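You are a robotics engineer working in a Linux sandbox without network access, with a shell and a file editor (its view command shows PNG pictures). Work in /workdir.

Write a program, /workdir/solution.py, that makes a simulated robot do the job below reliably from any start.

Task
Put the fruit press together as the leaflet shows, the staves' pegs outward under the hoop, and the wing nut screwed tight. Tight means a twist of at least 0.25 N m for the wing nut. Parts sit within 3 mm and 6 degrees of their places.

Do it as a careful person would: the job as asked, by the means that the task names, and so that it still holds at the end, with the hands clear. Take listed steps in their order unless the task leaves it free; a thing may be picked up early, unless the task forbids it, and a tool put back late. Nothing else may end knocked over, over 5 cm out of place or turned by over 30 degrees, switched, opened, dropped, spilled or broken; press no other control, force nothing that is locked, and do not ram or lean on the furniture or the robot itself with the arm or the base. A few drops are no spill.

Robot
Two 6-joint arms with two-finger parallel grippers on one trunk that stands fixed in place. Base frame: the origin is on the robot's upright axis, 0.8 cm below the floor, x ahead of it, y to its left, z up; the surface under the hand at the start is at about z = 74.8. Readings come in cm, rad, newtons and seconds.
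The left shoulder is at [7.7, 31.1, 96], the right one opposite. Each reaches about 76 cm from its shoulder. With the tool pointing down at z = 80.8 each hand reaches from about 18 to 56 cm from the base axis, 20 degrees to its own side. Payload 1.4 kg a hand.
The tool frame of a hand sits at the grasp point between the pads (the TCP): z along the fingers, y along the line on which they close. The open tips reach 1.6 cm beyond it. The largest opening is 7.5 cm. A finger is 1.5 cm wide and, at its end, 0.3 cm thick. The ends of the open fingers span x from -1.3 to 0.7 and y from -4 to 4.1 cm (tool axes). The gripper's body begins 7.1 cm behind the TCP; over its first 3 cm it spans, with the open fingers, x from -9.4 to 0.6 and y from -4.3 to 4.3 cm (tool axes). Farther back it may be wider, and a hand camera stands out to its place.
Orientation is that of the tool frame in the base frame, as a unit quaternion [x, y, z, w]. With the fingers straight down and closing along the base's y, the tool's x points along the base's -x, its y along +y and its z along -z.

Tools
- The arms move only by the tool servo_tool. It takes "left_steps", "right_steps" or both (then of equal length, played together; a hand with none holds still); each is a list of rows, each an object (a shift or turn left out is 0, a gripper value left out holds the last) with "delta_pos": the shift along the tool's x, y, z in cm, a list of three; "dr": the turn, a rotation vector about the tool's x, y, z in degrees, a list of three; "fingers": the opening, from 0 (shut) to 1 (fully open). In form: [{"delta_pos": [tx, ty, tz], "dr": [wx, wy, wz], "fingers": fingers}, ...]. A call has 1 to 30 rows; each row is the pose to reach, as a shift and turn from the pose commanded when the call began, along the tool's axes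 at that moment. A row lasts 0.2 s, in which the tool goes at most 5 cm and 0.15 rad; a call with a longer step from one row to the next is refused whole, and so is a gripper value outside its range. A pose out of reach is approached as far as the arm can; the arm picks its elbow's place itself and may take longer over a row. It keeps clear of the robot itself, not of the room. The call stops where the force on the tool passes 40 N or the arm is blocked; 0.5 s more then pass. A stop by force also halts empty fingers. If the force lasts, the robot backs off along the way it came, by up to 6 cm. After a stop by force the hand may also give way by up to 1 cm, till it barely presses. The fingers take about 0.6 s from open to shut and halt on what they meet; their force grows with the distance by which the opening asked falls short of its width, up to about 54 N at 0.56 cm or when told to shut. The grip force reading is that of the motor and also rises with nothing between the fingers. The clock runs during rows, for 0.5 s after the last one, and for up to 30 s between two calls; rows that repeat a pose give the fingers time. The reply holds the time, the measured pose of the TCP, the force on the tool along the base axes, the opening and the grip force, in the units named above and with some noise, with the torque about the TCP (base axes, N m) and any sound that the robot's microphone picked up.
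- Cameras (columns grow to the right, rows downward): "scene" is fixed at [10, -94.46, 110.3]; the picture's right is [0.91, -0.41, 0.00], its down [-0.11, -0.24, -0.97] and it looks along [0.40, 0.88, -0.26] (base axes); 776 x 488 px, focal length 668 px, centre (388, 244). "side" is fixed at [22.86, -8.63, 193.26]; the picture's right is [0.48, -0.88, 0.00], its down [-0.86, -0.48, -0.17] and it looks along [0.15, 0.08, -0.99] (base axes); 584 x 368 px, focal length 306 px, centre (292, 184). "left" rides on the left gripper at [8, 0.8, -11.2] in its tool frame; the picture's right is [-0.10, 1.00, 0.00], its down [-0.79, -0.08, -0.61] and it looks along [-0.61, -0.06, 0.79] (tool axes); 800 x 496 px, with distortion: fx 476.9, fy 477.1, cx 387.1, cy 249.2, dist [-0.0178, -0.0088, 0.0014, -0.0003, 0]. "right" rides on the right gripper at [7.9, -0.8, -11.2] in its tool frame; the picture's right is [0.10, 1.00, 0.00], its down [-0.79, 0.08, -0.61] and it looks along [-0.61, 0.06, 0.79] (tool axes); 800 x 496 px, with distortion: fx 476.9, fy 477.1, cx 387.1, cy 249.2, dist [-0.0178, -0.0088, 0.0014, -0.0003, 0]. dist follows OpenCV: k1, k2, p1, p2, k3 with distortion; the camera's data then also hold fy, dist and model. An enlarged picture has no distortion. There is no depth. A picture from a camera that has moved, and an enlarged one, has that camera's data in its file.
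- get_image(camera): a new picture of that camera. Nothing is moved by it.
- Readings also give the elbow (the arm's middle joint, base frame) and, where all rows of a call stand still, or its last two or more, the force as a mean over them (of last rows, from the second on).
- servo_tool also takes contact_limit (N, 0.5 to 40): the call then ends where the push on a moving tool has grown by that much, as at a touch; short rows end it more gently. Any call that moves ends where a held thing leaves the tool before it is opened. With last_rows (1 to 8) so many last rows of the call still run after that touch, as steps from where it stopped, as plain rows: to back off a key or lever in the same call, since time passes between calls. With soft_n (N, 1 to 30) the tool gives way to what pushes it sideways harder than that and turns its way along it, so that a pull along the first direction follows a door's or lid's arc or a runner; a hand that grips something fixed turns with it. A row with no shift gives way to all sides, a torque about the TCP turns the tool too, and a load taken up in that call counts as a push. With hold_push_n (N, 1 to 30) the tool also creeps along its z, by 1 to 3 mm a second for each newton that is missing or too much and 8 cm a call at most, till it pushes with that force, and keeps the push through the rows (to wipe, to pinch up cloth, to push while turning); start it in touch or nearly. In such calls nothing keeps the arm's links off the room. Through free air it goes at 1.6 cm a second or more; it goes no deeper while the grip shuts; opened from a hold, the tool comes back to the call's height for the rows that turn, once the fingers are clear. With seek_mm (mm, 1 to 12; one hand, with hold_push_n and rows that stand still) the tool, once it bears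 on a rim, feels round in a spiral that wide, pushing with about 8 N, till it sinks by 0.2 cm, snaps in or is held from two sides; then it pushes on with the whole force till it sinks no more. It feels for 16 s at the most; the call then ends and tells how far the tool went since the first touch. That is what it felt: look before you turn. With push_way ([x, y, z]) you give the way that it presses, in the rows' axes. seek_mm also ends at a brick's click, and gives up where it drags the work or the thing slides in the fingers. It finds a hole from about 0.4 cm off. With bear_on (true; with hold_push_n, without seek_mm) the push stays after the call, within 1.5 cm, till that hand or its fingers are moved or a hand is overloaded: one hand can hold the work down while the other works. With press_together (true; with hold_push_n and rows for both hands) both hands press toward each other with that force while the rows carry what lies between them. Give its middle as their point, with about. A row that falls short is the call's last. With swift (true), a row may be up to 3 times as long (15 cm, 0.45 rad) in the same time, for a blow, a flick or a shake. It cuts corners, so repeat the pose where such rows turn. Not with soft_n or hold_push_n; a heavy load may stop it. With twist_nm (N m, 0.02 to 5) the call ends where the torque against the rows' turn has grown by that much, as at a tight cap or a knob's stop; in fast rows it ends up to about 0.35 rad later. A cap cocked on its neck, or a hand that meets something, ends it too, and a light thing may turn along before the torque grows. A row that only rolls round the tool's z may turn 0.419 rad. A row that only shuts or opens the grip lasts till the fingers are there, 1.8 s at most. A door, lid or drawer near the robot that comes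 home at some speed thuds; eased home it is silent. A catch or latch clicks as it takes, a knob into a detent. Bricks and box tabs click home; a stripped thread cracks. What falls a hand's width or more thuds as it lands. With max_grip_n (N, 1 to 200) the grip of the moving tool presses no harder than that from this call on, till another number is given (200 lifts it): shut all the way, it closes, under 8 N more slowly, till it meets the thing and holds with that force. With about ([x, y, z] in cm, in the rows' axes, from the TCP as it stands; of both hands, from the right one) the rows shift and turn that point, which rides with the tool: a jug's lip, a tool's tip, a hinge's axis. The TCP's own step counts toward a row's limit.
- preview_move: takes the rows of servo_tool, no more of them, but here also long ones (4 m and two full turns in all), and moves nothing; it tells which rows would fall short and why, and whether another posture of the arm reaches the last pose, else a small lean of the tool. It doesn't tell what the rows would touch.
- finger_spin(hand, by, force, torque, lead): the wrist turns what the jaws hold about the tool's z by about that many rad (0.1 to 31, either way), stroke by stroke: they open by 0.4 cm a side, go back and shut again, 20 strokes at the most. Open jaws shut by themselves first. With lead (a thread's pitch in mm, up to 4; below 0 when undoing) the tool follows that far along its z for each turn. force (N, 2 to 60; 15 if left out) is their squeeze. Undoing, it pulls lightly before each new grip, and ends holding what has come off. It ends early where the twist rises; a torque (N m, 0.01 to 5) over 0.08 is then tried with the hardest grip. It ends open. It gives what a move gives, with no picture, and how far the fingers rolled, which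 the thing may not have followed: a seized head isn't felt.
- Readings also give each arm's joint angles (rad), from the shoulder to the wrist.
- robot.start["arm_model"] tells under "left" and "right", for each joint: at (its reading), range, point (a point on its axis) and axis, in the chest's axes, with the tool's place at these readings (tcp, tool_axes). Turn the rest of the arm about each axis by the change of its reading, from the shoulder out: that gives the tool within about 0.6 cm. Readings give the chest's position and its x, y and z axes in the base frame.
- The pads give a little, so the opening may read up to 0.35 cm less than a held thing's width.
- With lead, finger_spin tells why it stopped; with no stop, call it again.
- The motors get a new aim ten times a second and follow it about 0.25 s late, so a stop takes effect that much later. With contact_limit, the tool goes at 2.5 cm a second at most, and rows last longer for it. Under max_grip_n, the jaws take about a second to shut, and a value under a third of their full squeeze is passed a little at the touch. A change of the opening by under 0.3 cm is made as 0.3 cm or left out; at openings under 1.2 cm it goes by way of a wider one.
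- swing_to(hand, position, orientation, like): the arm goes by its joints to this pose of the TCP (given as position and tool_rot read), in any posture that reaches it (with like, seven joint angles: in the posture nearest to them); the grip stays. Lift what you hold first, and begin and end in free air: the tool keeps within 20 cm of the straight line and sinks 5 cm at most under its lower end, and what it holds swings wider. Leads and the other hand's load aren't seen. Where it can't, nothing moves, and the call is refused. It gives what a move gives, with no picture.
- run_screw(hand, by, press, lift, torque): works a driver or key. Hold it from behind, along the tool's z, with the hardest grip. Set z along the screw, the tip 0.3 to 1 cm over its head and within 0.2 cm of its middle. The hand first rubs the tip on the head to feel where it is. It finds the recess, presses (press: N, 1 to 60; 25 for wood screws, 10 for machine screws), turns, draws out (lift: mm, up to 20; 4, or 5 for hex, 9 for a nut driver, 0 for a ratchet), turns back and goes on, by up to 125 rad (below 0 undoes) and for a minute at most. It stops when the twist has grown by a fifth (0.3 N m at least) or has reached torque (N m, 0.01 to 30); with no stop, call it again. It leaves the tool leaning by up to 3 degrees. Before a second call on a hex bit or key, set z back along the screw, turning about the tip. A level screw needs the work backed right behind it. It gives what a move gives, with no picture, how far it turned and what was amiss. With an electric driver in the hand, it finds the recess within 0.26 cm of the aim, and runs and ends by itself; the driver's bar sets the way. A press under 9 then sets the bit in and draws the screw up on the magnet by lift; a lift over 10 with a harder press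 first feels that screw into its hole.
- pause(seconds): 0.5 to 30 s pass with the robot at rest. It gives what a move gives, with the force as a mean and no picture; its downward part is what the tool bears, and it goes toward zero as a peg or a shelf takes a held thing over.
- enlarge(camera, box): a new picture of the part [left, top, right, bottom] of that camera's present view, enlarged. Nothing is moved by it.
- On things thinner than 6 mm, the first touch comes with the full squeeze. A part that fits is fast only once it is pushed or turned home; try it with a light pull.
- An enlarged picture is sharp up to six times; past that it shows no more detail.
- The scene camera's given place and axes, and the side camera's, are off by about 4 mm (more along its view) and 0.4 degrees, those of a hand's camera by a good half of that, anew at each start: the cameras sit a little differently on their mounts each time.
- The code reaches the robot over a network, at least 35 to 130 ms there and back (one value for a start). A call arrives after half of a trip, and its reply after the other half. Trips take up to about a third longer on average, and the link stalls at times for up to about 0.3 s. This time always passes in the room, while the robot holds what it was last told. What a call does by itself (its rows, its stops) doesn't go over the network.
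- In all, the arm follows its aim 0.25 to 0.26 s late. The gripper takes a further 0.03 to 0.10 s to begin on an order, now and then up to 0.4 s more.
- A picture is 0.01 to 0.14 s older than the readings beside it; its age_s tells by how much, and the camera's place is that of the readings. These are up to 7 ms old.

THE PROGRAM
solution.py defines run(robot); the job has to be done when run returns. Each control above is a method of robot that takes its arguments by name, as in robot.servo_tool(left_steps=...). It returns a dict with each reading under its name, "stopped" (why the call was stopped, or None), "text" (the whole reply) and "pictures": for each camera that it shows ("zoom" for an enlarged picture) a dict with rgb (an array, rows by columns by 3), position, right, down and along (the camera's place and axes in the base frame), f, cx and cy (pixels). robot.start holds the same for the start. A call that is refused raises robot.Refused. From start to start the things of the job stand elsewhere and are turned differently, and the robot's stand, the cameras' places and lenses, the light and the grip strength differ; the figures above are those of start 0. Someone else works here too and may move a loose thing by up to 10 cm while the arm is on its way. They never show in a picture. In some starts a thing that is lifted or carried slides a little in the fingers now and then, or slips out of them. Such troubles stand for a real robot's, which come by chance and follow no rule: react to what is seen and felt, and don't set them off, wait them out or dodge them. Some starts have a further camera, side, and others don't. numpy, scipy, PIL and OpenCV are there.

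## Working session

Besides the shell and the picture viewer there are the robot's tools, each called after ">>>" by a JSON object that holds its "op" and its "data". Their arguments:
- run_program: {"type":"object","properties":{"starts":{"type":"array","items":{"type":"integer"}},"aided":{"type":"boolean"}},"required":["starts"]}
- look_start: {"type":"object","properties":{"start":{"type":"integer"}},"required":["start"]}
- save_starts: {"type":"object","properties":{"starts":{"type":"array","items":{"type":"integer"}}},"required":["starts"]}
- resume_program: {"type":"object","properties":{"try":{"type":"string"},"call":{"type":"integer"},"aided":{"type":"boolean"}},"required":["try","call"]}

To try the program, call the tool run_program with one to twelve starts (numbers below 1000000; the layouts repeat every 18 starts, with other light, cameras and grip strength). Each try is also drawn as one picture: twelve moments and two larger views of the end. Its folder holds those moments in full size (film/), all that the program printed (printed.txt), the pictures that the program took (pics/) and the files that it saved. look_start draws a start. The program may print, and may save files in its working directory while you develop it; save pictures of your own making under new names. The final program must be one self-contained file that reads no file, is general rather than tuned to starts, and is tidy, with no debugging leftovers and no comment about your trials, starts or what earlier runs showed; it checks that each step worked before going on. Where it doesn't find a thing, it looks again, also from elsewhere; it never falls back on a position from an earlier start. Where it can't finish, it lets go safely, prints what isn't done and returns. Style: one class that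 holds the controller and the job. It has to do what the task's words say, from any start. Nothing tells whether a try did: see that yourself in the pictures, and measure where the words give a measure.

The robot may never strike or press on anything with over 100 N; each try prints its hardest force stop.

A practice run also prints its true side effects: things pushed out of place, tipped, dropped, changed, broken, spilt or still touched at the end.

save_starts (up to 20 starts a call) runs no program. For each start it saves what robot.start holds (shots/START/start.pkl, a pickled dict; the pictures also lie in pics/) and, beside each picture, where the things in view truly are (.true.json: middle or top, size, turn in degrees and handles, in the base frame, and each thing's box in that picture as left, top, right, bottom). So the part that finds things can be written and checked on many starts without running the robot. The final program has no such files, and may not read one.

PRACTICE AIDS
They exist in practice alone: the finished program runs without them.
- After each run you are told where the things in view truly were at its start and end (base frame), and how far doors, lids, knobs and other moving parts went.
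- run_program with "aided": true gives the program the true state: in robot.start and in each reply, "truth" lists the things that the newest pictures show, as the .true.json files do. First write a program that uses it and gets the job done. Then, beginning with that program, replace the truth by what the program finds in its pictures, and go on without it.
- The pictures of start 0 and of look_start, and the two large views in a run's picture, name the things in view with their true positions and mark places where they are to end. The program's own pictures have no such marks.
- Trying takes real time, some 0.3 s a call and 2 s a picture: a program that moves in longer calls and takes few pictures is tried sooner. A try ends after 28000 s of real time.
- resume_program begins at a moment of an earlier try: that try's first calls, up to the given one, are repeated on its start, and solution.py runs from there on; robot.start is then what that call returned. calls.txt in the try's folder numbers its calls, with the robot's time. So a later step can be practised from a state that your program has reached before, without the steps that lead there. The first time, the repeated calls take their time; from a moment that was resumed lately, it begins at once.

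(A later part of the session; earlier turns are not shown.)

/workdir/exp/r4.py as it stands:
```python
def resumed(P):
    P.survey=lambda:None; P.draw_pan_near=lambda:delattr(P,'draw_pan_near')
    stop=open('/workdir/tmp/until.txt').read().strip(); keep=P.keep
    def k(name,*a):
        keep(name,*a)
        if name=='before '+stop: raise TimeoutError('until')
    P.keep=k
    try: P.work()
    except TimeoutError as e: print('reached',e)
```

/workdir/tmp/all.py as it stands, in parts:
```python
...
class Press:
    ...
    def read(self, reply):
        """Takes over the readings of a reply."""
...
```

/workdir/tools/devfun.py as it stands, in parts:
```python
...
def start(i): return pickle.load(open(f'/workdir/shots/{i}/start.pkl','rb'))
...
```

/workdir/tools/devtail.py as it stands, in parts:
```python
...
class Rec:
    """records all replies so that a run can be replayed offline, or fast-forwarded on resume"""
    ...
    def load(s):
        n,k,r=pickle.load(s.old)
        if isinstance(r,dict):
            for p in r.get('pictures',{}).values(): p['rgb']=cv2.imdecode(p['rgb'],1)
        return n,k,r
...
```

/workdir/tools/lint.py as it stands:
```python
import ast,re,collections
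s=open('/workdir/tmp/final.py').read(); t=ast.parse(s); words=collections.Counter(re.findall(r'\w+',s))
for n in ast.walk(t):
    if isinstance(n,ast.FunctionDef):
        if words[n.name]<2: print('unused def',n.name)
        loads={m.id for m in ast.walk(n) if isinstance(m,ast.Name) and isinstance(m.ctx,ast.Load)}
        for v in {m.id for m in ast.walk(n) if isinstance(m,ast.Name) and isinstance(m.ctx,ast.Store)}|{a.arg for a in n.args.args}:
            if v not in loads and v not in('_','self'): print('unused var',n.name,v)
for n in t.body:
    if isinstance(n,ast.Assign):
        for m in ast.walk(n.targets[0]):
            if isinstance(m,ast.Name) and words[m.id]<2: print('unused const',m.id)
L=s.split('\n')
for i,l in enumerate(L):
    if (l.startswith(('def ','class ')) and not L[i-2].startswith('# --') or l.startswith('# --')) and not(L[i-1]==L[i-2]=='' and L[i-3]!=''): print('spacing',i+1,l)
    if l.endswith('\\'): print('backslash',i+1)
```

>>> {"op": "resume_program", "data": {"try": "059_start267", "call": 555}}

```text
start 267: the program crashed; ended at 888 s after 0 calls; force stops 0; side effects: none; picture: runs/062_start267/film.png
truly, at the start (base frame, cm): press pan middle [54.5, -0.3, 81.4], turned -159.0 degrees; oak stave middle [27.0, 43.3, 78.9], turned 80.0 degrees; oak stave middle [30.2, 17.0, 78.9], turned 173.0 degrees; oak stave middle [32.8, 4.4, 78.9], turned -17.0 degrees; oak stave middle [33.6, -7.7, 78.9], turned -79.0 degrees; oak stave middle [46.5, 50.4, 78.9], turned 164.0 degrees; oak stave middle [34.6, 46.3, 78.9], turned -143.0 degrees; oak stave middle [48.8, 44.6, 78.9], turned -168.0 degrees; oak stave middle [34.7, 11.3, 78.9], turned 8.0 degrees; steel hoop middle [59.9, 27.8, 74.7], turned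 -72.0 degrees; half plate middle [45.8, -21.1, 75.8], turned 131.0 degrees; beech block middle [34.1, -18.0, 75.9], turned 24.0 degrees; half plate middle [34.1, -36.7, 75.8], turned -103.0 degrees; beech block middle [43.4, -33.2, 75.9], turned 138.0 degrees; drilled block middle [65.0, -40.7, 75.7], turned -162.0 degrees; iron disc middle [65.2, -29.6, 74.5], turned -17.0 degrees
truly, at the end (base frame, cm): press pan middle [38.0, -2.6, 81.4], turned -140.0 degrees; oak stave middle [38.3, -9.8, 81.9], turned -5.0 degrees; oak stave middle [34.8, 1.3, 81.9], turned -141.0 degrees; oak stave middle [34.0, -7.5, 81.9], turned -51.0 degrees; oak stave middle [39.4, 2.7, 81.9], turned 175.0 degrees; oak stave middle [32.6, -2.9, 81.9], turned -95.0 degrees; oak stave middle [42.8, -8.4, 81.9], turned 40.0 degrees; oak stave middle [43.7, 0.4, 81.9], turned 130.0 degrees; oak stave middle [45.1, -4.1, 81.9], turned 85.0 degrees; steel hoop middle [59.9, 27.8, 74.7], turned -72.0 degrees; half plate middle [37.3, -1.5, 78.7], turned 40.0 degrees; beech block middle [37.3, -4.9, 80.3], turned -140.0 degrees; half plate middle [40.4, -5.5, 78.7], turned -140.0 degrees; beech block middle [40.3, -2.3, 80.3], turned 40.0 degrees; drilled block middle [38.8, -3.5, 84.1], turned -140.0 degrees; iron disc middle [65.2, -29.6, 74.5], turned -17.0 degrees
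Traceback (most recent call last):
  File "solution.py", line 2706, in run
    R.start=Rec(None,'/workdir/runs/%s/rec.pkl'%folder).start; R.f.seek(0); R.f.truncate(); R.save('start',{},R.start)
            ~~~^^^^^^^^^^^^^^^^^^^^^^^^^^^^^^^^^^^^^^^^
  File "solution.py", line 2658, in __init__
    s.r=robot; s.n=0; s.Refused=robot.Refused if robot else KeyError; s.old=open(replay,'rb') if replay else None; s.upto=upto
                                                                            ~~~~^^^^^^^^^^^^^
FileNotFoundError: [Errno 2] No such file or directory: '/workdir/runs/059_start267/rec.pkl'
```

>>> {"op": "save_starts", "data": {"starts": [267,259,262,258]}}

```text
shots/267: start.pkl, pics/000_scene.true.json, pics/000_right.true.json, pics/000_left.true.json, pics/000_side.true.json
shots/259: start.pkl, pics/000_scene.true.json, pics/000_right.true.json, pics/000_left.true.json, pics/000_side.true.json
shots/262: start.pkl, pics/000_scene.true.json, pics/000_right.true.json, pics/000_left.true.json, pics/000_side.true.json
shots/258: start.pkl, pics/000_scene.true.json, pics/000_right.true.json, pics/000_left.true.json, pics/000_side.true.json
```

```bash
cd /workdir && cat tools/devtail.py
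```

```text
# ---------------- development hooks
import sys,os,pickle,time,copy
sys.path.insert(0,'/workdir/tools')
np.set_printoptions(precision=3,suppress=True,linewidth=200)
exec(open('/workdir/tools/devfun.py').read())
_log=open('log.txt','a'); _n=[0]; _tr=[]; _T0=time.time()
def _note(s,*a,level=1):
    line='[%d|%d|%d] '%(s.reply['t'],s.robot.n,_n[0])+' '.join(str(x) for x in a)
    print(line,file=_log,flush=True)
    if level==0 and not any(w in line for w in('torque grew','held thing left','] drag','  found','mended hoop',' shift ')): print(line[:110] if 'Traceback' not in line and 'Error' not in line else line)
def _debug(s,v):
    os.makedirs('dbg',exist_ok=True); _n[0]+=1
    cv2.imwrite('dbg/%03d.jpg'%_n[0],overlay(s,v),[cv2.IMWRITE_JPEG_QUALITY,80])
def _trace(s,arm,chunk):
    r=s.reply; h=arm.name
    with open('trace.pkl','ab') as f: pickle.dump(dict(h=h,t=r['t'],chunk=chunk,q=arm.joints,F=r.get(h+'_mean force') or r[h+'_contact_force'],M=r[h+'_moment'],w=r[h+'_width'],g=r[h+'_grasp_force'],load=arm.load.kind.name if arm.load else None),f)
Press.note=_note; Press.debug=_debug; Press.trace=_trace; Press.keep=lambda s,*a:None
class Rec:
    """records all replies so that a run can be replayed offline, or fast-forwarded on resume"""
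    def __init__(s,robot,replay=None,upto=0):
        s.r=robot; s.n=0; s.Refused=robot.Refused if robot else KeyError; s.old=open(replay,'rb') if replay else None; s.upto=upto
        s.f=open('rec.pkl','wb') if robot else None
        s.start=s.load()[2] if replay else robot.start; s.save('start',{},s.start); s.truth=s.start.get('truth')
    def load(s):
        n,k,r=pickle.load(s.old)
        if isinstance(r,dict):
            for p in r.get('pictures',{}).values(): p['rgb']=cv2.imdecode(p['rgb'],1)
        return n,k,r
    def save(s,n,k,r):
        if not s.f: return
        if isinstance(r,dict): r={**r,'pictures':{c:{**p,'rgb':cv2.imencode('.png',np.asarray(p['rgb']))[1]} for c,p in (r.get('pictures') or {}).items()}}
        pickle.dump((n,k,r),s.f); s.f.flush()
    def __getattr__(s,name):
        def f(**k):
            if time.time()-_T0>4500: raise TimeoutError('watchdog')
            if s.old and s.n<s.upto:
                n,k0,r=s.load(); assert n==name,(s.n,n,name)
            else:
                try: r=getattr(s.r,name)(**k)
                except s.Refused as e: r=str(e)
            s.n+=1; s.save(name,k,r)
            if isinstance(r,str): raise s.Refused(r)
            return r
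        return f
def run(robot):
    P=Press(Rec(robot))
    try: (experiment if 'experiment' in globals() else Press.work)(P)
    except Exception:
        import traceback; P.note(traceback.format_exc()[-500:],level=0)
    finally: P.note('END real',round(time.time()-_T0),'cpu',round(time.process_time()),level=0)
_KINDS=[PAN,PLATE,BLOCK,DRILLED,STAVE,HOOP,DISC,NUT,RACK,LEAFLET]
class _Pk(pickle.Pickler):
    def persistent_id(s,o): return next((k.name for k in _KINDS if k is o),None) if type(o) is SimpleNamespace else None
class _Up(pickle.Unpickler):
    def persistent_load(s,n): return next(k for k in _KINDS if k.name==n)
def _keep(s,name,extra=None):
    if name=='survey': return
    if name=='look': extra=[altered(v,drawing=None) for v in extra]
    os.makedirs('st',exist_ok=True)
    with open('st/%d.pkl'%s.robot.n,'wb') as f: _Pk(f).dump(({k:v for k,v in vars(s).items() if k!='robot' and not callable(v)},extra))
    s.note('CHECKPOINT',name,s.robot.n)
Press.keep=_keep
def resume(P,path):
    d,extra=_Up(open(path,'rb')).load(); vars(P).update(d); return extra
if 'RESUME' in open('/workdir/tmp/resume.txt').read():
    def run(robot):
        _,folder,n=open('/workdir/tmp/resume.txt').read().split()
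        R=Rec(robot); R.n=int(n); now=R.start
        R.start=Rec(None,'/workdir/runs/%s/rec.pkl'%folder).start; R.f.seek(0); R.f.truncate(); R.save('start',{},R.start)
        P=Press(R); P.extra=resume(P,'/workdir/runs/%s/st/%s.pkl'%(folder,n))
        print('resumed',[np.subtract(now[h+'_position'],P.reply[h+'_position']).round(2) for h in('left','right')] if 'left_position' in now else 'pic')
        try: resumed(P)
        except Exception:
            import traceback; P.note(traceback.format_exc()[-500:],level=0)
        finally: P.note('END real',round(time.time()-_T0),'cpu',round(time.process_time()),level=0)
```

```bash
cd /workdir && python3 - <<'E'
s=open('tools/devtail.py').read()
s=s.replace("R.start=Rec(None,'/workdir/runs/%s/rec.pkl'%folder).start;","R.start=Rec(None,'/workdir/runs/%s/rec.pkl'%folder).start if os.path.exists('/workdir/runs/%s/rec.pkl'%folder) else pickle.load(open('/workdir/shots/%s/start.pkl'%folder.split('start')[1],'rb'));")
open('tools/devtail.py','w').write(s)
E
./res 059_start267 555 exp/r4.py
```

```text
2721 lines
```

>>> {"op": "resume_program", "data": {"try": "059_start267", "call": 555}}

```text
start 267: the program ran to its end; ended at 1057 s after 137 calls; force stops 0; side effects: none; picture: runs/064_start267/film.png
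truly, at the start (base frame, cm): press pan middle [54.5, -0.3, 81.4], turned -159.0 degrees; oak stave middle [27.0, 43.3, 78.9], turned 80.0 degrees; oak stave middle [30.2, 17.0, 78.9], turned 173.0 degrees; oak stave middle [32.8, 4.4, 78.9], turned -17.0 degrees; oak stave middle [33.6, -7.7, 78.9], turned -79.0 degrees; oak stave middle [46.5, 50.4, 78.9], turned 164.0 degrees; oak stave middle [34.6, 46.3, 78.9], turned -143.0 degrees; oak stave middle [48.8, 44.6, 78.9], turned -168.0 degrees; oak stave middle [34.7, 11.3, 78.9], turned 8.0 degrees; steel hoop middle [59.9, 27.8, 74.7], turned -72.0 degrees; half plate middle [45.8, -21.1, 75.8], turned 131.0 degrees; beech block middle [34.1, -18.0, 75.9], turned 24.0 degrees; half plate middle [34.1, -36.7, 75.8], turned -103.0 degrees; beech block middle [43.4, -33.2, 75.9], turned 138.0 degrees; drilled block middle [65.0, -40.7, 75.7], turned -162.0 degrees; iron disc middle [65.2, -29.6, 74.5], turned -17.0 degrees
truly, at the end (base frame, cm): press pan middle [38.0, -2.6, 81.4], turned -140.0 degrees; oak stave middle [38.2, -9.8, 81.9], turned -6.0 degrees; oak stave middle [34.8, 1.3, 81.9], turned -141.0 degrees; oak stave middle [34.1, -7.5, 82.0], turned -50.0 degrees; oak stave middle [39.4, 2.7, 81.9], turned 175.0 degrees; oak stave middle [32.6, -2.9, 81.9], turned -95.0 degrees; oak stave middle [42.8, -8.4, 81.9], turned 39.0 degrees; oak stave middle [43.7, 0.5, 81.9], turned 130.0 degrees; oak stave middle [45.1, -4.1, 81.9], turned 85.0 degrees; steel hoop middle [38.9, -3.5, 84.9], turned -140.0 degrees; half plate middle [37.3, -1.5, 78.7], turned 40.0 degrees; beech block middle [37.3, -4.9, 80.3], turned -140.0 degrees; half plate middle [40.4, -5.5, 78.7], turned -140.0 degrees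; beech block middle [40.3, -2.3, 80.3], turned 40.0 degrees; drilled block middle [38.8, -3.5, 84.1], turned -140.0 degrees; iron disc middle [65.2, -29.6, 74.5], turned -17.0 degrees
resumed [array([ 0.  , -0.01, -0.02]), array([0.  , 0.01, 0.01])]
reached until
[1057|692|52] END real 291 cpu 12
```

```bash
cd /workdir; ./lg 064_start267 170 | tail -30
```

```text
[887|555|0] CHECKPOINT after <lambda> 555
[887|555|0] CHECKPOINT before hoop 555
[887|555|0] plan hoop 17.5 [('l', [60.0, 28.0], 10, 1.4), ('l', [55.0, 13.0], 10, 1.4), ('r', [55.0, 13.0], 40, 1.4), ('r', [39.0, -4.0], 40, 1.4)]
[906|565|2]   in hand [-0.01  0.03  0.05  0.18 -0.85  0.22]
[908|567|3]   in hand [ 0.02  0.03  0.05  0.25 -1.35  0.24]
[917|573|4] plan hoop 16.2 [('l', [55.0, 13.0], 1, 1.4), ('l', [55.0, 13.0], 0, 1.4), ('r', [55.0, 13.0], 40, 1.4), ('r', [39.0, -4.0], 40, 1.4)]
[926|579|6]   in hand [0.04 0.02 0.12 0.04 0.44 0.24]
[928|581|7]   in hand [-0.01  0.02  0.15  0.12  0.88  0.33]
[936|587|8] plan hoop 10.1 [('r', [55.0, 13.0], 40, 1.4), ('r', [39.0, -4.0], 40, 1.4)]
[961|599|10]   in hand [-0.26 -0.08 -0.17  0.03 -0.31  0.37]
[965|601|11]   in hand [-0.19 -0.07 -0.25 -0.06 -0.18  0.46]
[976|610|14]   try 0 aim [0. 0.] hover [0.05 0.06 3.08] -> [-0.06 -0.11  2.27  0.17  0.09  0.19] [-1.3, -1.9, 3.9]
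[979|611|14]   down 0 [-0.51 -0.11  0.43 -0.25  1.35  0.27] [-2.0, -1.6, 4.8]
[981|612|14]   down 3 [-0.42 -0.29  0.27 -0.4   1.15  0.29] [-1.0, -0.5, 6.4]
[983|613|14]   down 6 [-0.25 -0.17 -0.14 -0.27  0.56  0.17] [-1.8, 0.2, 7.4]
[983|616|17]   centre [-0.45 -0.16  0.23  0.18  1.14  0.42] [-1.8, 0.2, 7.4]
[989|622|20]   centre [-0.23 -0.12  0.28  0.1   0.96  0.29] [-1.9, -2.1, -1.9]
[994|628|23]   centre [-0.25 -0.1   0.26  0.02  0.69  0.23] [2.2, 3.1, -3.2]
[999|634|26]   centre [-0.18 -0.03  0.34 -0.06  0.65  0.01] [-2.6, -2.5, -2.0]
[1008|643|29]   LEFT hoop [-0.43 -0.03  0.11  0.32 -0.82  1.  ]
[1020|653|33]   centre [-0.43 -0.04  0.11  0.35 -0.89  0.87] [-0.3, 1.1, 0.7]
[1025|659|36]   centre [-0.14 -0.01  0.24  0.08  0.69  0.22] [1.8, 1.9, 0.4]
[1031|665|39]   centre [-0.1   0.03  0.2  -0.05  0.11 -0.18] [1.5, 0.7, 1.8]
[1036|671|42] mended hoop [-0.43 -0.03  0.11] [-0.24 -0.04  0.07  0.4  -0.29 -0.42]
[1039|673|43]   refit hoop 0.57 0.59 [ 0.   0.1 -0.1  0.1  0.4 -0.2]
[1046|680|46]   centre [-0.22 -0.02  0.09  0.22 -0.65 -0.18] [3.9, 3.0, -0.9]
[1051|686|49]   centre [-0.03 -0.04  0.09  0.35  0.31  0.19] [1.2, 1.9, 0.0]
[1057|692|52] mended hoop [-0.24 -0.04  0.07] [-0.14 -0.02  0.04  0.07 -0.17  0.59]
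[1057|692|52] CHECKPOINT before disc 692
[1057|692|52] END real 291 cpu 12
```

```bash
cd /workdir && cp -r src old/src_c13a && ./build final && cp solution.py tmp/final.py && python3 tools/lint.py; ./res; df -h /workdir | tail -1
```

```text
2580 lines
unused def __init__
2712 lines
/dev/vda        252G   11G   71G  13% /
```

>>> {"op": "run_program", "data": {"starts": [272,273,274,275,276,277,278,279,280,281,282,283]}}

```text
start 272: the program ran to its end; ended at 1480 s after 939 calls; force stops 0; side effects: none; picture: runs/065_start272/film.png
truly, at the start (base frame, cm): press pan middle [44.9, -10.8, 81.1], turned -92.0 degrees; oak stave middle [47.5, 6.6, 78.6], turned -147.0 degrees; oak stave middle [26.2, 30.8, 78.6], turned -123.0 degrees; oak stave middle [33.7, 38.2, 78.6], turned 146.0 degrees; oak stave middle [29.9, -9.2, 78.6], turned 25.0 degrees; oak stave middle [28.0, 20.0, 78.6], turned 51.0 degrees; oak stave middle [46.7, 36.9, 78.6], turned -79.0 degrees; oak stave middle [29.7, 2.3, 78.6], turned -152.0 degrees; oak stave middle [58.0, 9.1, 78.6], turned 26.0 degrees; steel hoop middle [57.5, 24.2, 74.4], turned -86.0 degrees; half plate middle [29.9, -40.8, 75.4], turned -22.0 degrees; beech block middle [52.6, -46.6, 75.6], turned 84.0 degrees; half plate middle [30.1, -55.2, 75.4], turned 106.0 degrees; beech block middle [59.7, -18.3, 75.6], turned -23.0 degrees; drilled block middle [41.2, -54.6, 75.4], turned -34.0 degrees; iron disc middle [43.4, -30.4, 74.2], turned 128.0 degrees
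truly, at the end (base frame, cm): press pan middle [38.7, -9.1, 81.1], turned -93.0 degrees; oak stave middle [40.4, -2.8, 81.6], turned 176.0 degrees; oak stave middle [35.8, -4.5, 81.6], turned -138.0 degrees; oak stave middle [39.7, -15.5, 81.6], turned -3.0 degrees; oak stave middle [46.3, -9.6, 81.6], turned 87.0 degrees; oak stave middle [44.2, -13.8, 81.6], turned 42.0 degrees; oak stave middle [35.4, -13.4, 81.6], turned -48.0 degrees; oak stave middle [44.8, -5.0, 81.6], turned 132.0 degrees; oak stave middle [33.8, -8.9, 81.6], turned -94.0 degrees; steel hoop middle [40.0, -9.1, 84.6], turned -92.0 degrees; half plate middle [37.5, -9.1, 78.4], turned 87.0 degrees; beech block middle [40.2, -7.2, 80.0], turned 86.0 degrees; half plate middle [42.6, -9.3, 78.4], turned -94.0 degrees; beech block middle [39.9, -11.1, 80.0], turned -93.0 degrees; drilled block middle [40.1, -9.2, 83.8], turned 87.0 degrees; iron disc middle [40.0, -9.1, 86.2], turned -153.0 degrees
[1475|937|406] nut [  0.    -0.    14.68  -0.27  -0.03 -19.67] True
The press is put together and tight.
[1479|939|406] END real 2546 cpu 165

start 273: the program ran to its end; ended at 1498 s after 922 calls; force stops 0; side effects: none; picture: runs/065_start273/film.png
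truly, at the start (base frame, cm): press pan middle [47.8, 4.8, 81.3], turned -92.0 degrees; oak stave middle [59.7, 52.4, 78.8], turned 10.0 degrees; oak stave middle [30.1, 53.8, 78.8], turned -41.0 degrees; oak stave middle [30.1, -3.5, 78.8], turned -10.0 degrees; oak stave middle [29.5, 10.6, 78.8], turned -139.0 degrees; oak stave middle [41.8, 44.5, 79.2], turned -92.0 degrees; oak stave middle [39.4, 52.6, 78.8], turned 94.0 degrees; oak stave middle [67.7, 4.9, 78.8], turned -100.0 degrees; oak stave middle [28.2, 23.6, 78.8], turned 161.0 degrees; steel hoop middle [59.9, 33.8, 74.6], turned -32.0 degrees; half plate middle [41.8, -14.1, 75.6], turned 51.0 degrees; beech block middle [52.5, -34.4, 75.8], turned 170.0 degrees; half plate middle [35.4, -37.3, 75.6], turned 48.0 degrees; beech block middle [54.8, -10.6, 75.8], turned 166.0 degrees; drilled block middle [64.4, -23.9, 75.6], turned 15.0 degrees; iron disc middle [66.5, -13.1, 74.4], turned -132.0 degrees
truly, at the end (base frame, cm): press pan middle [38.4, 10.5, 81.3], turned -59.0 degrees; oak stave middle [33.4, 12.7, 81.8], turned -104.0 degrees; oak stave middle [41.0, 17.3, 81.8], turned 166.0 degrees; oak stave middle [34.1, 7.9, 81.8], turned -60.0 degrees; oak stave middle [45.6, 9.6, 81.8], turned 76.0 degrees; oak stave middle [44.9, 14.4, 81.8], turned 121.0 degrees; oak stave middle [38.0, 5.1, 81.8], turned -14.0 degrees; oak stave middle [36.2, 16.6, 81.8], turned -149.0 degrees; oak stave middle [42.7, 5.9, 81.8], turned 31.0 degrees; steel hoop middle [39.5, 11.3, 84.7], turned -59.0 degrees; half plate middle [37.4, 9.9, 78.6], turned 121.0 degrees; beech block middle [40.6, 9.5, 80.2], turned 121.0 degrees; half plate middle [41.7, 12.5, 78.6], turned -59.0 degrees; beech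 block middle [38.5, 12.7, 80.2], turned 121.0 degrees; drilled block middle [39.5, 11.2, 84.0], turned -59.0 degrees; iron disc middle [39.6, 11.1, 86.4], turned -110.0 degrees
[1013|648|323] MISSED disc
[1028|658|326] SLIPPED disc [59.  -2.7 10.9]
[1028|658|326] LOOK FOR disc [59. -3.  3.] 0
[1060|677|337] SLIPPED disc [49.2  4.3 16.2]
[1060|677|337] LOOK FOR disc [49.  4.  5.] 0
[1493|921|412] nut [  0.01   0.01  14.7    0.7   -0.41 -48.55] True
The press is put together and tight.
[1497|922|412] END real 2477 cpu 178

start 274: the program ran to its end; ended at 1505 s after 955 calls; force stops 0; side effects: none; picture: runs/065_start274/film.png
truly, at the start (base frame, cm): press pan middle [41.8, -4.9, 81.6], turned 95.0 degrees; oak stave middle [34.8, 41.6, 79.1], turned -97.0 degrees; oak stave middle [25.1, 29.7, 79.1], turned -154.0 degrees; oak stave middle [23.4, 14.6, 79.1], turned -34.0 degrees; oak stave middle [26.1, -11.1, 79.1], turned -28.0 degrees; oak stave middle [58.1, 14.3, 79.1], turned 161.0 degrees; oak stave middle [62.2, -4.1, 79.1], turned -56.0 degrees; oak stave middle [24.8, 1.7, 79.1], turned -80.0 degrees; oak stave middle [23.8, 20.4, 79.1], turned -83.0 degrees; steel hoop middle [50.9, 30.6, 74.9], turned 140.0 degrees; half plate middle [31.5, -34.8, 75.9], turned 106.0 degrees; beech block middle [60.2, -16.1, 76.1], turned -69.0 degrees; half plate middle [41.2, -52.5, 75.9], turned 121.0 degrees; beech block middle [36.7, -19.9, 76.1], turned -121.0 degrees; drilled block middle [47.4, -20.7, 75.9], turned 148.0 degrees; iron disc middle [25.3, -23.1, 74.7], turned -179.0 degrees
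truly, at the end (base frame, cm): press pan middle [38.0, -7.7, 81.6], turned 79.0 degrees; oak stave middle [30.6, -6.3, 82.1], turned -101.0 degrees; oak stave middle [40.2, -12.7, 82.1], turned 34.0 degrees; oak stave middle [38.0, -1.3, 82.1], turned 170.0 degrees; oak stave middle [42.9, -8.6, 82.1], turned 79.0 degrees; oak stave middle [35.5, -13.7, 82.1], turned -11.0 degrees; oak stave middle [31.5, -11.0, 82.1], turned -56.0 degrees; oak stave middle [41.9, -3.9, 82.1], turned 125.0 degrees; oak stave middle [33.3, -2.3, 82.1], turned -147.0 degrees; steel hoop middle [36.7, -7.5, 85.1], turned 78.0 degrees; half plate middle [34.3, -6.9, 78.9], turned 79.0 degrees; beech block middle [36.4, -9.2, 80.5], turned -101.0 degrees; half plate middle [39.3, -7.9, 78.9], turned -101.0 degrees; beech block middle [37.2, -5.5, 80.5], turned -102.0 degrees; drilled block middle [36.7, -7.5, 84.3], turned -101.0 degrees; iron disc middle [36.7, -7.5, 86.7], turned -169.0 degrees
[121|88|136]   peg -0.3 4.21 -4.51
[1499|953|444] nut [ 0.01  0.01 14.68 -0.26 -0.45 98.73] True
The press is put together and tight.
[1504|955|444] END real 2695 cpu 182

start 275: the program ran to its end; ended at 1507 s after 921 calls; force stops 0; side effects: none; picture: runs/065_start275/film.png
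truly, at the start (base frame, cm): press pan middle [47.2, -8.0, 81.0], turned -82.0 degrees; oak stave middle [29.2, 40.3, 78.5], turned -7.0 degrees; oak stave middle [30.3, 0.0, 78.5], turned -64.0 degrees; oak stave middle [28.2, 6.2, 78.5], turned -90.0 degrees; oak stave middle [23.3, 30.6, 78.5], turned 121.0 degrees; oak stave middle [51.8, 35.3, 78.5], turned 21.0 degrees; oak stave middle [24.3, 13.4, 78.5], turned 151.0 degrees; oak stave middle [53.8, 5.8, 78.5], turned 21.0 degrees; oak stave middle [31.4, -16.6, 78.5], turned -81.0 degrees; steel hoop middle [53.5, 20.4, 74.3], turned -95.0 degrees; half plate middle [37.5, -28.7, 75.3], turned 64.0 degrees; beech block middle [48.9, -37.5, 75.5], turned -25.0 degrees; half plate middle [33.9, -42.0, 75.3], turned 73.0 degrees; beech block middle [42.7, -53.7, 75.5], turned 27.0 degrees; drilled block middle [53.6, -24.2, 75.3], turned -6.0 degrees; iron disc middle [64.0, -25.9, 74.1], turned -103.0 degrees
truly, at the end (base frame, cm): press pan middle [37.7, -3.9, 81.0], turned -61.0 degrees; oak stave middle [32.7, -1.6, 81.5], turned -106.0 degrees; oak stave middle [37.1, -9.3, 81.5], turned -15.0 degrees; oak stave middle [40.5, 2.7, 81.5], turned 164.0 degrees; oak stave middle [35.7, 2.2, 81.5], turned -151.0 degrees; oak stave middle [33.3, -6.4, 81.5], turned -61.0 degrees; oak stave middle [44.8, -5.0, 81.5], turned 74.0 degrees; oak stave middle [41.9, -8.7, 81.5], turned 29.0 degrees; oak stave middle [44.3, -0.2, 81.5], turned 120.0 degrees; steel hoop middle [38.8, -3.3, 84.5], turned -60.0 degrees; half plate middle [36.6, -4.5, 78.3], turned 119.0 degrees; beech block middle [37.7, -1.6, 79.9], turned -61.0 degrees; half plate middle [41.0, -2.0, 78.3], turned -60.0 degrees; beech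 block middle [39.7, -4.9, 79.9], turned 119.0 degrees; drilled block middle [38.8, -3.3, 83.7], turned 118.0 degrees; iron disc middle [38.8, -3.2, 86.1], turned -7.0 degrees
[270|131|139] LOOK FOR half plate [ 38. -29.   0.] 1
[1499|918|412] nut [  0.01  -0.01  14.69   0.04   0.37 128.14] True
The press is put together and tight.
[1507|921|412] END real 2633 cpu 179

start 276: the program ran to its end; ended at 1434 s after 936 calls; force stops 0; side effects: none; picture: runs/065_start276/film.png
truly, at the start (base frame, cm): press pan middle [35.0, -1.5, 81.8], turned -17.0 degrees; oak stave middle [24.1, 22.1, 79.3], turned 81.0 degrees; oak stave middle [38.3, 46.0, 79.3], turned -40.0 degrees; oak stave middle [57.5, 4.0, 79.3], turned -78.0 degrees; oak stave middle [27.3, 32.5, 79.3], turned -51.0 degrees; oak stave middle [53.6, 20.1, 79.3], turned 132.0 degrees; oak stave middle [52.1, 11.2, 79.3], turned 118.0 degrees; oak stave middle [60.0, 14.9, 79.3], turned 46.0 degrees; oak stave middle [45.8, 18.7, 79.3], turned -130.0 degrees; steel hoop middle [56.6, 37.8, 75.1], turned -99.0 degrees; half plate middle [56.1, -7.0, 76.1], turned 39.0 degrees; beech block middle [31.7, -19.3, 76.3], turned 59.0 degrees; half plate middle [33.5, -35.5, 76.1], turned -61.0 degrees; beech block middle [51.3, -17.9, 76.3], turned -130.0 degrees; drilled block middle [47.0, -42.5, 76.1], turned -33.0 degrees; iron disc middle [60.3, -18.8, 74.9], turned 169.0 degrees
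truly, at the end (base frame, cm): press pan middle [33.8, 1.1, 81.8], turned -5.0 degrees; oak stave middle [38.7, 6.5, 82.3], turned 130.0 degrees; oak stave middle [29.1, -1.7, 82.3], turned -50.0 degrees; oak stave middle [27.6, 2.9, 82.3], turned -95.0 degrees; oak stave middle [33.4, -3.8, 82.3], turned -4.0 degrees; oak stave middle [40.1, 1.9, 82.3], turned 86.0 degrees; oak stave middle [34.4, 8.7, 82.3], turned 175.0 degrees; oak stave middle [29.8, 7.3, 82.3], turned -140.0 degrees; oak stave middle [38.0, -2.4, 82.3], turned 41.0 degrees; steel hoop middle [33.8, 2.5, 85.2], turned -6.0 degrees; half plate middle [33.7, -0.1, 79.1], turned 175.0 degrees; beech block middle [35.9, 2.2, 80.7], turned 175.0 degrees; half plate middle [34.2, 4.9, 79.1], turned -5.0 degrees; beech block middle [32.0, 2.5, 80.7], turned -5.0 degrees; drilled block middle [34.0, 2.4, 84.5], turned -5.0 degrees; iron disc middle [34.0, 2.5, 86.9], turned 153.0 degrees
[225|129|148] PUT ASIDE half plate
[420|259|190] SLIPPED beech block [ 50.7 -17.9   6.1]
[420|259|190] LOOK FOR beech block [ 51. -18.   2.] 0
[1429|934|413] nut [ 0.01 -0.01 14.7   0.36  0.19 38.29] True
The press is put together and tight.
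[1434|936|413] END real 2557 cpu 165

start 277: the program ran to its end; ended at 1442 s after 921 calls; force stops 0; side effects: none; picture: runs/065_start277/film.png
truly, at the start (base frame, cm): press pan middle [43.7, -7.4, 82.2], turned 9.0 degrees; oak stave middle [26.5, 31.0, 79.7], turned -37.0 degrees; oak stave middle [39.8, 8.7, 79.7], turned 50.0 degrees; oak stave middle [28.3, -2.6, 79.7], turned 89.0 degrees; oak stave middle [51.2, 8.2, 79.7], turned 17.0 degrees; oak stave middle [25.7, 12.1, 79.7], turned -179.0 degrees; oak stave middle [62.5, -5.1, 79.7], turned 29.0 degrees; oak stave middle [44.3, 46.0, 79.7], turned 58.0 degrees; oak stave middle [61.3, 1.5, 79.7], turned 77.0 degrees; steel hoop middle [58.7, 28.0, 75.5], turned -3.0 degrees; half plate middle [41.9, -31.7, 76.5], turned 93.0 degrees; beech block middle [33.6, -38.2, 76.7], turned -88.0 degrees; half plate middle [34.4, -50.0, 76.5], turned 116.0 degrees; beech block middle [49.2, -50.6, 76.7], turned 23.0 degrees; drilled block middle [50.2, -37.2, 76.5], turned 105.0 degrees; iron disc middle [60.7, -35.6, 75.3], turned -138.0 degrees
truly, at the end (base frame, cm): press pan middle [39.8, -10.1, 82.2], turned -6.0 degrees; oak stave middle [35.0, -12.8, 82.7], turned -51.0 degrees; oak stave middle [46.1, -9.5, 82.7], turned 83.0 degrees; oak stave middle [44.8, -5.0, 82.7], turned 128.0 degrees; oak stave middle [33.7, -8.2, 82.7], turned -96.0 degrees; oak stave middle [40.7, -2.6, 82.7], turned 174.0 degrees; oak stave middle [43.9, -13.7, 82.7], turned 39.0 degrees; oak stave middle [39.3, -15.1, 82.7], turned -6.0 degrees; oak stave middle [36.0, -3.9, 82.7], turned -141.0 degrees; steel hoop middle [39.8, -8.8, 85.7], turned -6.0 degrees; half plate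 middle [39.6, -11.3, 79.5], turned 174.0 degrees; beech block middle [41.8, -9.1, 81.1], turned -6.0 degrees; half plate middle [40.3, -6.3, 79.5], turned -6.0 degrees; beech block middle [38.1, -8.6, 81.1], turned 174.0 degrees; drilled block middle [40.0, -8.8, 84.9], turned 174.0 degrees; iron disc middle [39.9, -8.9, 87.3], turned -131.0 degrees
[57|47|34] STOPPED None ["left hand out of reach, approached as far as the arm can: row 10 (row 10: the arm wo
[975|658|346] SLIPPED wing nut [ 61.7 -21.2   6.5]
[975|658|346] LOOK FOR wing nut [ 62. -21.   2.] 0
[1023|682|359] LOOK FOR wing nut [ 30. -23.   1.] 1
[1437|919|429] nut [-0.    0.02 14.69  0.34  0.25 34.49] True
The press is put together and tight.
[1441|921|429] END real 2548 cpu 180

start 278: the program ran to its end; ended at 1516 s after 960 calls; force stops 0; side effects: none; picture: runs/065_start278/film.png
truly, at the start (base frame, cm): press pan middle [46.3, 0.8, 80.7], turned -87.0 degrees; oak stave middle [56.7, 16.9, 78.2], turned -84.0 degrees; oak stave middle [66.1, 25.1, 78.2], turned -40.0 degrees; oak stave middle [28.9, 29.1, 78.2], turned 109.0 degrees; oak stave middle [30.8, 8.3, 78.2], turned 173.0 degrees; oak stave middle [47.4, 15.9, 78.2], turned -40.0 degrees; oak stave middle [72.2, 31.0, 78.2], turned -96.0 degrees; oak stave middle [34.2, 51.1, 78.2], turned 154.0 degrees; oak stave middle [38.8, 17.7, 78.2], turned 163.0 degrees; steel hoop middle [49.3, 37.2, 74.0], turned 110.0 degrees; half plate middle [28.1, -2.2, 75.1], turned 131.0 degrees; beech block middle [39.6, -18.9, 75.2], turned 168.0 degrees; half plate middle [38.3, -34.8, 75.1], turned -87.0 degrees; beech block middle [61.6, -2.4, 75.2], turned 2.0 degrees; drilled block middle [52.9, -18.3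, 75.0], turned -71.0 degrees; iron disc middle [58.4, -37.7, 73.8], turned 8.0 degrees
truly, at the end (base frame, cm): press pan middle [37.1, -5.0, 80.7], turned -114.0 degrees; oak stave middle [40.5, -11.4, 81.2], turned 21.0 degrees; oak stave middle [32.4, -7.8, 81.2], turned -69.0 degrees; oak stave middle [44.0, -8.1, 81.2], turned 65.0 degrees; oak stave middle [44.2, -3.3, 81.2], turned 111.0 degrees; oak stave middle [35.7, -11.3, 81.2], turned -23.0 degrees; oak stave middle [32.6, -2.9, 81.2], turned -114.0 degrees; oak stave middle [36.0, 0.5, 81.2], turned -159.0 degrees; oak stave middle [40.9, 0.3, 81.2], turned 156.0 degrees; steel hoop middle [38.2, -5.4, 84.2], turned -114.0 degrees; half plate middle [36.0, -4.5, 78.0], turned 66.0 degrees; beech block middle [39.1, -3.7, 79.6], turned 66.0 degrees; half plate middle [40.7, -6.6, 78.0], turned -114.0 degrees; beech block middle [37.5, -7.2, 79.6], turned 66.0 degrees; drilled block middle [38.2, -5.5, 83.4], turned 66.0 degrees; iron disc middle [38.3, -5.6, 85.8], turned -169.0 degrees
[377|219|174] LOOK FOR beech block [ 42. -25.   1.] 1
[1507|957|427] nut [  0.01  -0.01  14.69  -0.08  -0.06 -19.69] True
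The press is put together and tight.
[1515|960|427] END real 2571 cpu 176

start 279: the program ran to its end; ended at 1637 s after 1007 calls; force stops 0; side effects: none; picture: runs/065_start279/film.png
truly, at the start (base frame, cm): press pan middle [47.6, -7.5, 80.8], turned -82.0 degrees; oak stave middle [27.6, 2.1, 78.3], turned 81.0 degrees; oak stave middle [56.0, 7.6, 78.3], turned -1.0 degrees; oak stave middle [57.5, 18.6, 78.3], turned 90.0 degrees; oak stave middle [47.9, 15.2, 78.3], turned 88.0 degrees; oak stave middle [40.2, 43.4, 78.3], turned -146.0 degrees; oak stave middle [25.0, 36.6, 78.3], turned -161.0 degrees; oak stave middle [26.7, 8.4, 78.3], turned 37.0 degrees; oak stave middle [41.0, 37.8, 78.3], turned -36.0 degrees; steel hoop middle [54.0, 33.9, 74.1], turned 101.0 degrees; half plate middle [31.4, -28.4, 75.1], turned 107.0 degrees; beech block middle [40.1, -30.8, 75.3], turned 170.0 degrees; half plate middle [43.3, -50.5, 75.1], turned -45.0 degrees; beech block middle [29.1, -10.6, 75.3], turned -161.0 degrees; drilled block middle [51.4, -24.3, 75.1], turned 180.0 degrees; iron disc middle [56.9, -33.3, 73.9], turned 15.0 degrees
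truly, at the end (base frame, cm): press pan middle [38.3, -9.9, 80.8], turned -95.0 degrees; oak stave middle [45.8, -10.5, 81.3], turned 85.0 degrees; oak stave middle [35.5, -5.3, 81.3], turned -140.0 degrees; oak stave middle [39.0, -16.3, 81.3], turned -5.0 degrees; oak stave middle [33.3, -9.5, 81.3], turned -95.0 degrees; oak stave middle [40.1, -3.8, 81.3], turned 175.0 degrees; oak stave middle [43.6, -14.8, 81.3], turned 40.0 degrees; oak stave middle [44.3, -6.0, 81.3], turned 130.0 degrees; oak stave middle [34.8, -14.1, 81.3], turned -50.0 degrees; steel hoop middle [39.5, -10.1, 84.2], turned 85.0 degrees; half plate middle [37.1, -9.8, 78.1], turned 85.0 degrees; beech block middle [39.8, -8.1, 79.7], turned 85.0 degrees; half plate middle [42.2, -10.2, 78.1], turned -95.0 degrees; beech block middle [39.3, -11.9, 79.7], turned -95.0 degrees; drilled block middle [39.5, -10.1, 83.4], turned -95.0 degrees; iron disc middle [39.6, -10.1, 85.8], turned 91.0 degrees
[128|88|125]   peg 0.12 4.63 -4.51
[453|241|175] SLIPPED beech block [ 50.4 -22.4  16.8]
[453|241|175] LOOK FOR beech block [ 50. -22.   5.] 0
[622|357|219] SLIPPED drilled block [ 52.1 -24.7   6.2]
[622|357|219] LOOK FOR drilled block [ 52. -25.   2.] 0
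[1632|1005|439] nut [ -0.01  -0.01  14.69   0.24   0.58 128.77] True
The press is put together and tight.
[1636|1007|439] END real 2652 cpu 225

start 280: the program ran to its end; ended at 1468 s after 897 calls; force stops 0; side effects: none; picture: runs/065_start280/film.png
truly, at the start (base frame, cm): press pan middle [34.2, -2.6, 82.1], turned -177.0 degrees; oak stave middle [28.2, 44.9, 79.6], turned 176.0 degrees; oak stave middle [45.2, 44.3, 79.6], turned 104.0 degrees; oak stave middle [47.4, 5.9, 79.6], turned -52.0 degrees; oak stave middle [24.1, 24.8, 79.6], turned 8.0 degrees; oak stave middle [37.5, 49.9, 79.6], turned 98.0 degrees; oak stave middle [60.2, 7.3, 79.6], turned -53.0 degrees; oak stave middle [25.1, 37.5, 79.6], turned 72.0 degrees; oak stave middle [21.2, 30.1, 79.6], turned -128.0 degrees; steel hoop middle [50.9, 22.8, 75.4], turned -102.0 degrees; half plate middle [33.8, -28.8, 76.4], turned -33.0 degrees; beech block middle [54.9, -15.3, 76.6], turned -20.0 degrees; half plate middle [33.5, -42.5, 76.4], turned -40.0 degrees; beech block middle [54.5, -5.8, 76.6], turned -53.0 degrees; drilled block middle [41.0, -18.5, 76.4], turned 19.0 degrees; iron disc middle [52.6, -30.8, 75.2], turned -91.0 degrees
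truly, at the end (base frame, cm): press pan middle [34.2, -2.6, 82.1], turned -177.0 degrees; oak stave middle [40.5, -3.5, 82.6], turned 93.0 degrees; oak stave middle [38.5, 0.8, 82.6], turned 138.0 degrees; oak stave middle [34.6, -10.2, 82.6], turned 3.0 degrees; oak stave middle [33.9, 2.3, 82.6], turned -177.0 degrees; oak stave middle [28.1, -4.2, 82.6], turned -87.0 degrees; oak stave middle [39.0, -8.0, 82.6], turned 48.0 degrees; oak stave middle [30.1, -8.6, 82.6], turned -42.0 degrees; oak stave middle [29.6, 0.3, 82.6], turned -131.0 degrees; steel hoop middle [34.3, -3.9, 85.6], turned -177.0 degrees; half plate middle [34.2, -1.4, 79.4], turned 3.0 degrees; beech block middle [32.4, -3.9, 81.0], turned 3.0 degrees; half plate middle [34.3, -6.4, 79.4], turned -177.0 degrees; beech block middle [36.3, -3.8, 81.0], turned 4.0 degrees; drilled block middle [34.3, -4.0, 84.8], turned 3.0 degrees; iron disc middle [34.2, -3.9, 87.2], turned -110.0 degrees
[1035|651|317] SLIPPED disc [ 52.7 -30.7   5.5]
[1035|651|317] LOOK FOR disc [ 53. -31.   2.] 0
[1464|895|396] nut [-0.02  0.01 14.7  -0.21 -0.22 34.84] True
The press is put together and tight.
[1468|897|396] END real 2491 cpu 164

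start 281: the program ran to its end; ended at 1634 s after 985 calls; force stops 0; side effects: none; picture: runs/065_start281/film.png
truly, at the start (base frame, cm): press pan middle [47.1, -8.6, 82.2], turned -11.0 degrees; oak stave middle [28.4, 40.1, 79.7], turned 54.0 degrees; oak stave middle [67.3, 4.6, 79.7], turned -93.0 degrees; oak stave middle [31.0, 7.0, 79.7], turned -38.0 degrees; oak stave middle [49.6, 46.0, 79.7], turned -85.0 degrees; oak stave middle [44.0, 42.9, 79.7], turned 109.0 degrees; oak stave middle [27.6, 33.0, 79.7], turned -44.0 degrees; oak stave middle [36.6, 49.0, 79.7], turned 166.0 degrees; oak stave middle [62.4, 0.6, 79.7], turned 122.0 degrees; steel hoop middle [57.3, 26.5, 75.5], turned -179.0 degrees; half plate middle [45.2, -32.2, 76.5], turned 3.0 degrees; beech block middle [70.4, -9.4, 76.7], turned 153.0 degrees; half plate middle [34.1, -36.0, 76.5], turned 91.0 degrees; beech block middle [43.8, -54.6, 76.7], turned -100.0 degrees; drilled block middle [72.6, -25.5, 76.5], turned 89.0 degrees; iron disc middle [66.3, -44.9, 75.3], turned -149.0 degrees
truly, at the end (base frame, cm): press pan middle [36.7, -7.0, 82.2], turned -14.0 degrees; oak stave middle [35.4, -11.8, 82.7], turned -14.0 degrees; oak stave middle [31.0, -4.2, 82.7], turned -105.0 degrees; oak stave middle [42.4, -2.6, 82.7], turned 120.0 degrees; oak stave middle [33.8, -0.4, 82.7], turned -150.0 degrees; oak stave middle [43.1, -7.3, 82.7], turned 76.0 degrees; oak stave middle [31.6, -8.9, 82.7], turned -60.0 degrees; oak stave middle [38.5, 0.3, 82.7], turned 166.0 degrees; oak stave middle [40.2, -11.1, 82.7], turned 30.0 degrees; steel hoop middle [37.1, -5.7, 85.7], turned 166.0 degrees; half plate middle [37.7, -3.2, 79.5],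 turned -14.0 degrees; beech block middle [35.2, -5.3, 81.1], turned 165.0 degrees; half plate middle [36.5, -8.1, 79.5], turned 166.0 degrees; beech block middle [38.9, -6.2, 81.1], turned -13.0 degrees; drilled block middle [36.9, -5.8, 84.9], turned -15.0 degrees; iron disc middle [37.1, -5.7, 87.3], turned -112.0 degrees
[482|296|193] nudge drilled block [ 1.9 -1.5  0.   0.  -0.  -1.3] [ 0.23  1.11  1.47 -0.47  1.74 -1.43]
[509|303|194] LOOK FOR drilled block [ 74. -28.   1.] 0
[518|311|203] tow drilled block 7.2 [('r', [75.0, -28.0], 50, 4.616062141405184), ('r', [64.0, -28.0], 50, 4.6
[551|322|204] LOOK FOR drilled block [ 64. -28.   1.] 0
[1629|983|422] nut [-0.01 -0.01 14.71  0.36  0.32 69.24] True
The press is put together and tight.
[1633|985|422] END real 2655 cpu 182

start 282: the program ran to its end; ended at 1342 s after 826 calls; force stops 0; side effects: none; picture: runs/065_start282/film.png
truly, at the start (base frame, cm): press pan middle [38.9, -9.4, 81.5], turned -2.0 degrees; oak stave middle [26.5, 21.7, 79.0], turned 148.0 degrees; oak stave middle [40.3, 41.8, 79.0], turned -52.0 degrees; oak stave middle [54.7, 35.9, 79.0], turned 131.0 degrees; oak stave middle [47.5, 5.4, 79.0], turned 162.0 degrees; oak stave middle [25.8, 7.3, 79.0], turned 69.0 degrees; oak stave middle [31.9, 40.1, 79.0], turned 104.0 degrees; oak stave middle [56.2, 3.6, 79.0], turned 129.0 degrees; oak stave middle [65.5, 0.3, 79.0], turned -5.0 degrees; steel hoop middle [55.2, 17.2, 74.8], turned 5.0 degrees; half plate middle [31.5, -30.8, 75.8], turned 56.0 degrees; beech block middle [48.6, -46.9, 76.0], turned 2.0 degrees; half plate middle [40.6, -50.0, 75.8], turned -85.0 degrees; beech block middle [35.1, -40.3, 76.0], turned 70.0 degrees; drilled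 block middle [47.2, -30.0, 75.8], turned 86.0 degrees; iron disc middle [56.6, -54.7, 74.6], turned 67.0 degrees
truly, at the end (base frame, cm): press pan middle [38.9, -9.4, 81.5], turned -2.0 degrees; oak stave middle [45.1, -8.4, 82.0], turned 88.0 degrees; oak stave middle [34.4, -12.4, 82.0], turned -47.0 degrees; oak stave middle [38.8, -14.4, 82.0], turned -2.0 degrees; oak stave middle [39.2, -1.8, 82.0], turned 178.0 degrees; oak stave middle [43.6, -3.9, 82.0], turned 133.0 degrees; oak stave middle [43.2, -12.7, 82.0], turned 43.0 degrees; oak stave middle [34.6, -3.5, 82.0], turned -137.0 degrees; oak stave middle [32.6, -7.9, 82.0], turned -92.0 degrees; steel hoop middle [38.9, -8.1, 85.0], turned -2.0 degrees; half plate middle [38.9, -10.7, 78.8], turned 178.0 degrees; beech block middle [37.1, -8.1, 80.4], turned 178.0 degrees; half plate middle [39.1, -5.6, 78.8], turned -2.0 degrees; beech block middle [41.0, -8.2, 80.4], turned 178.0 degrees; drilled block middle [39.0, -8.1, 84.2], turned -2.0 degrees; iron disc middle [39.0, -8.1, 86.6], turned 85.0 degrees
[1337|824|379] nut [ 0.    0.01 14.68  0.18  0.22 39.8 ] True
The press is put together and tight.
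[1341|826|379] END real 2397 cpu 153

start 283: the program ran to its end; ended at 1657 s after 1061 calls; force stops 0; side effects: none; picture: runs/065_start283/film.png
truly, at the start (base frame, cm): press pan middle [49.5, 9.2, 82.3], turned -87.0 degrees; oak stave middle [28.6, 31.7, 79.8], turned 177.0 degrees; oak stave middle [46.4, 31.4, 79.8], turned -55.0 degrees; oak stave middle [39.3, 22.6, 79.8], turned -85.0 degrees; oak stave middle [34.4, 9.6, 79.8], turned 28.0 degrees; oak stave middle [56.4, 25.2, 79.8], turned -92.0 degrees; oak stave middle [49.9, 22.9, 79.8], turned -53.0 degrees; oak stave middle [45.3, 48.5, 79.8], turned 75.0 degrees; oak stave middle [27.4, 37.3, 79.8], turned -70.0 degrees; steel hoop middle [64.5, 42.9, 75.6], turned 52.0 degrees; half plate middle [34.0, -1.2, 76.6], turned 77.0 degrees; beech block middle [67.1, -9.1, 76.8], turned -147.0 degrees; half plate middle [70.0, -31.3, 76.6], turned -42.0 degrees; beech block middle [37.7, -13.7, 76.8], turned 58.0 degrees; drilled block middle [39.0, -29.4, 76.6], turned -79.0 degrees; iron disc middle [46.5, -17.9, 75.4], turned 5.0 degrees
truly, at the end (base frame, cm): press pan middle [37.6, 8.8, 82.3], turned -89.0 degrees; oak stave middle [45.1, 8.9, 82.8], turned 91.0 degrees; oak stave middle [34.5, 4.3, 82.8], turned -44.0 degrees; oak stave middle [38.8, 15.2, 82.8], turned -180.0 degrees; oak stave middle [38.9, 2.6, 82.8], turned 1.0 degrees; oak stave middle [34.3, 13.2, 82.8], turned -134.0 degrees; oak stave middle [43.3, 4.4, 82.8], turned 46.0 degrees; oak stave middle [32.6, 8.7, 82.8], turned -89.0 degrees; oak stave middle [43.3, 13.3, 82.8], turned 136.0 degrees; steel hoop middle [38.9, 8.9, 85.7], turned -89.0 degrees; half plate middle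 [36.2, 8.8, 79.6], turned 91.0 degrees; beech block middle [38.7, 10.8, 81.2], turned -89.0 degrees; half plate middle [41.3, 8.9, 79.6], turned -90.0 degrees; beech block middle [38.8, 6.9, 81.2], turned 91.0 degrees; drilled block middle [38.8, 8.9, 85.0], turned 91.0 degrees; iron disc middle [38.8, 8.9, 87.4], turned 64.0 degrees
[531|321|196] PUT ASIDE beech block
[1651|1059|438] nut [  0.    -0.01  14.72  -0.32   0.27 152.74] True
The press is put together and tight.
[1656|1061|438] END real 2772 cpu 172
```

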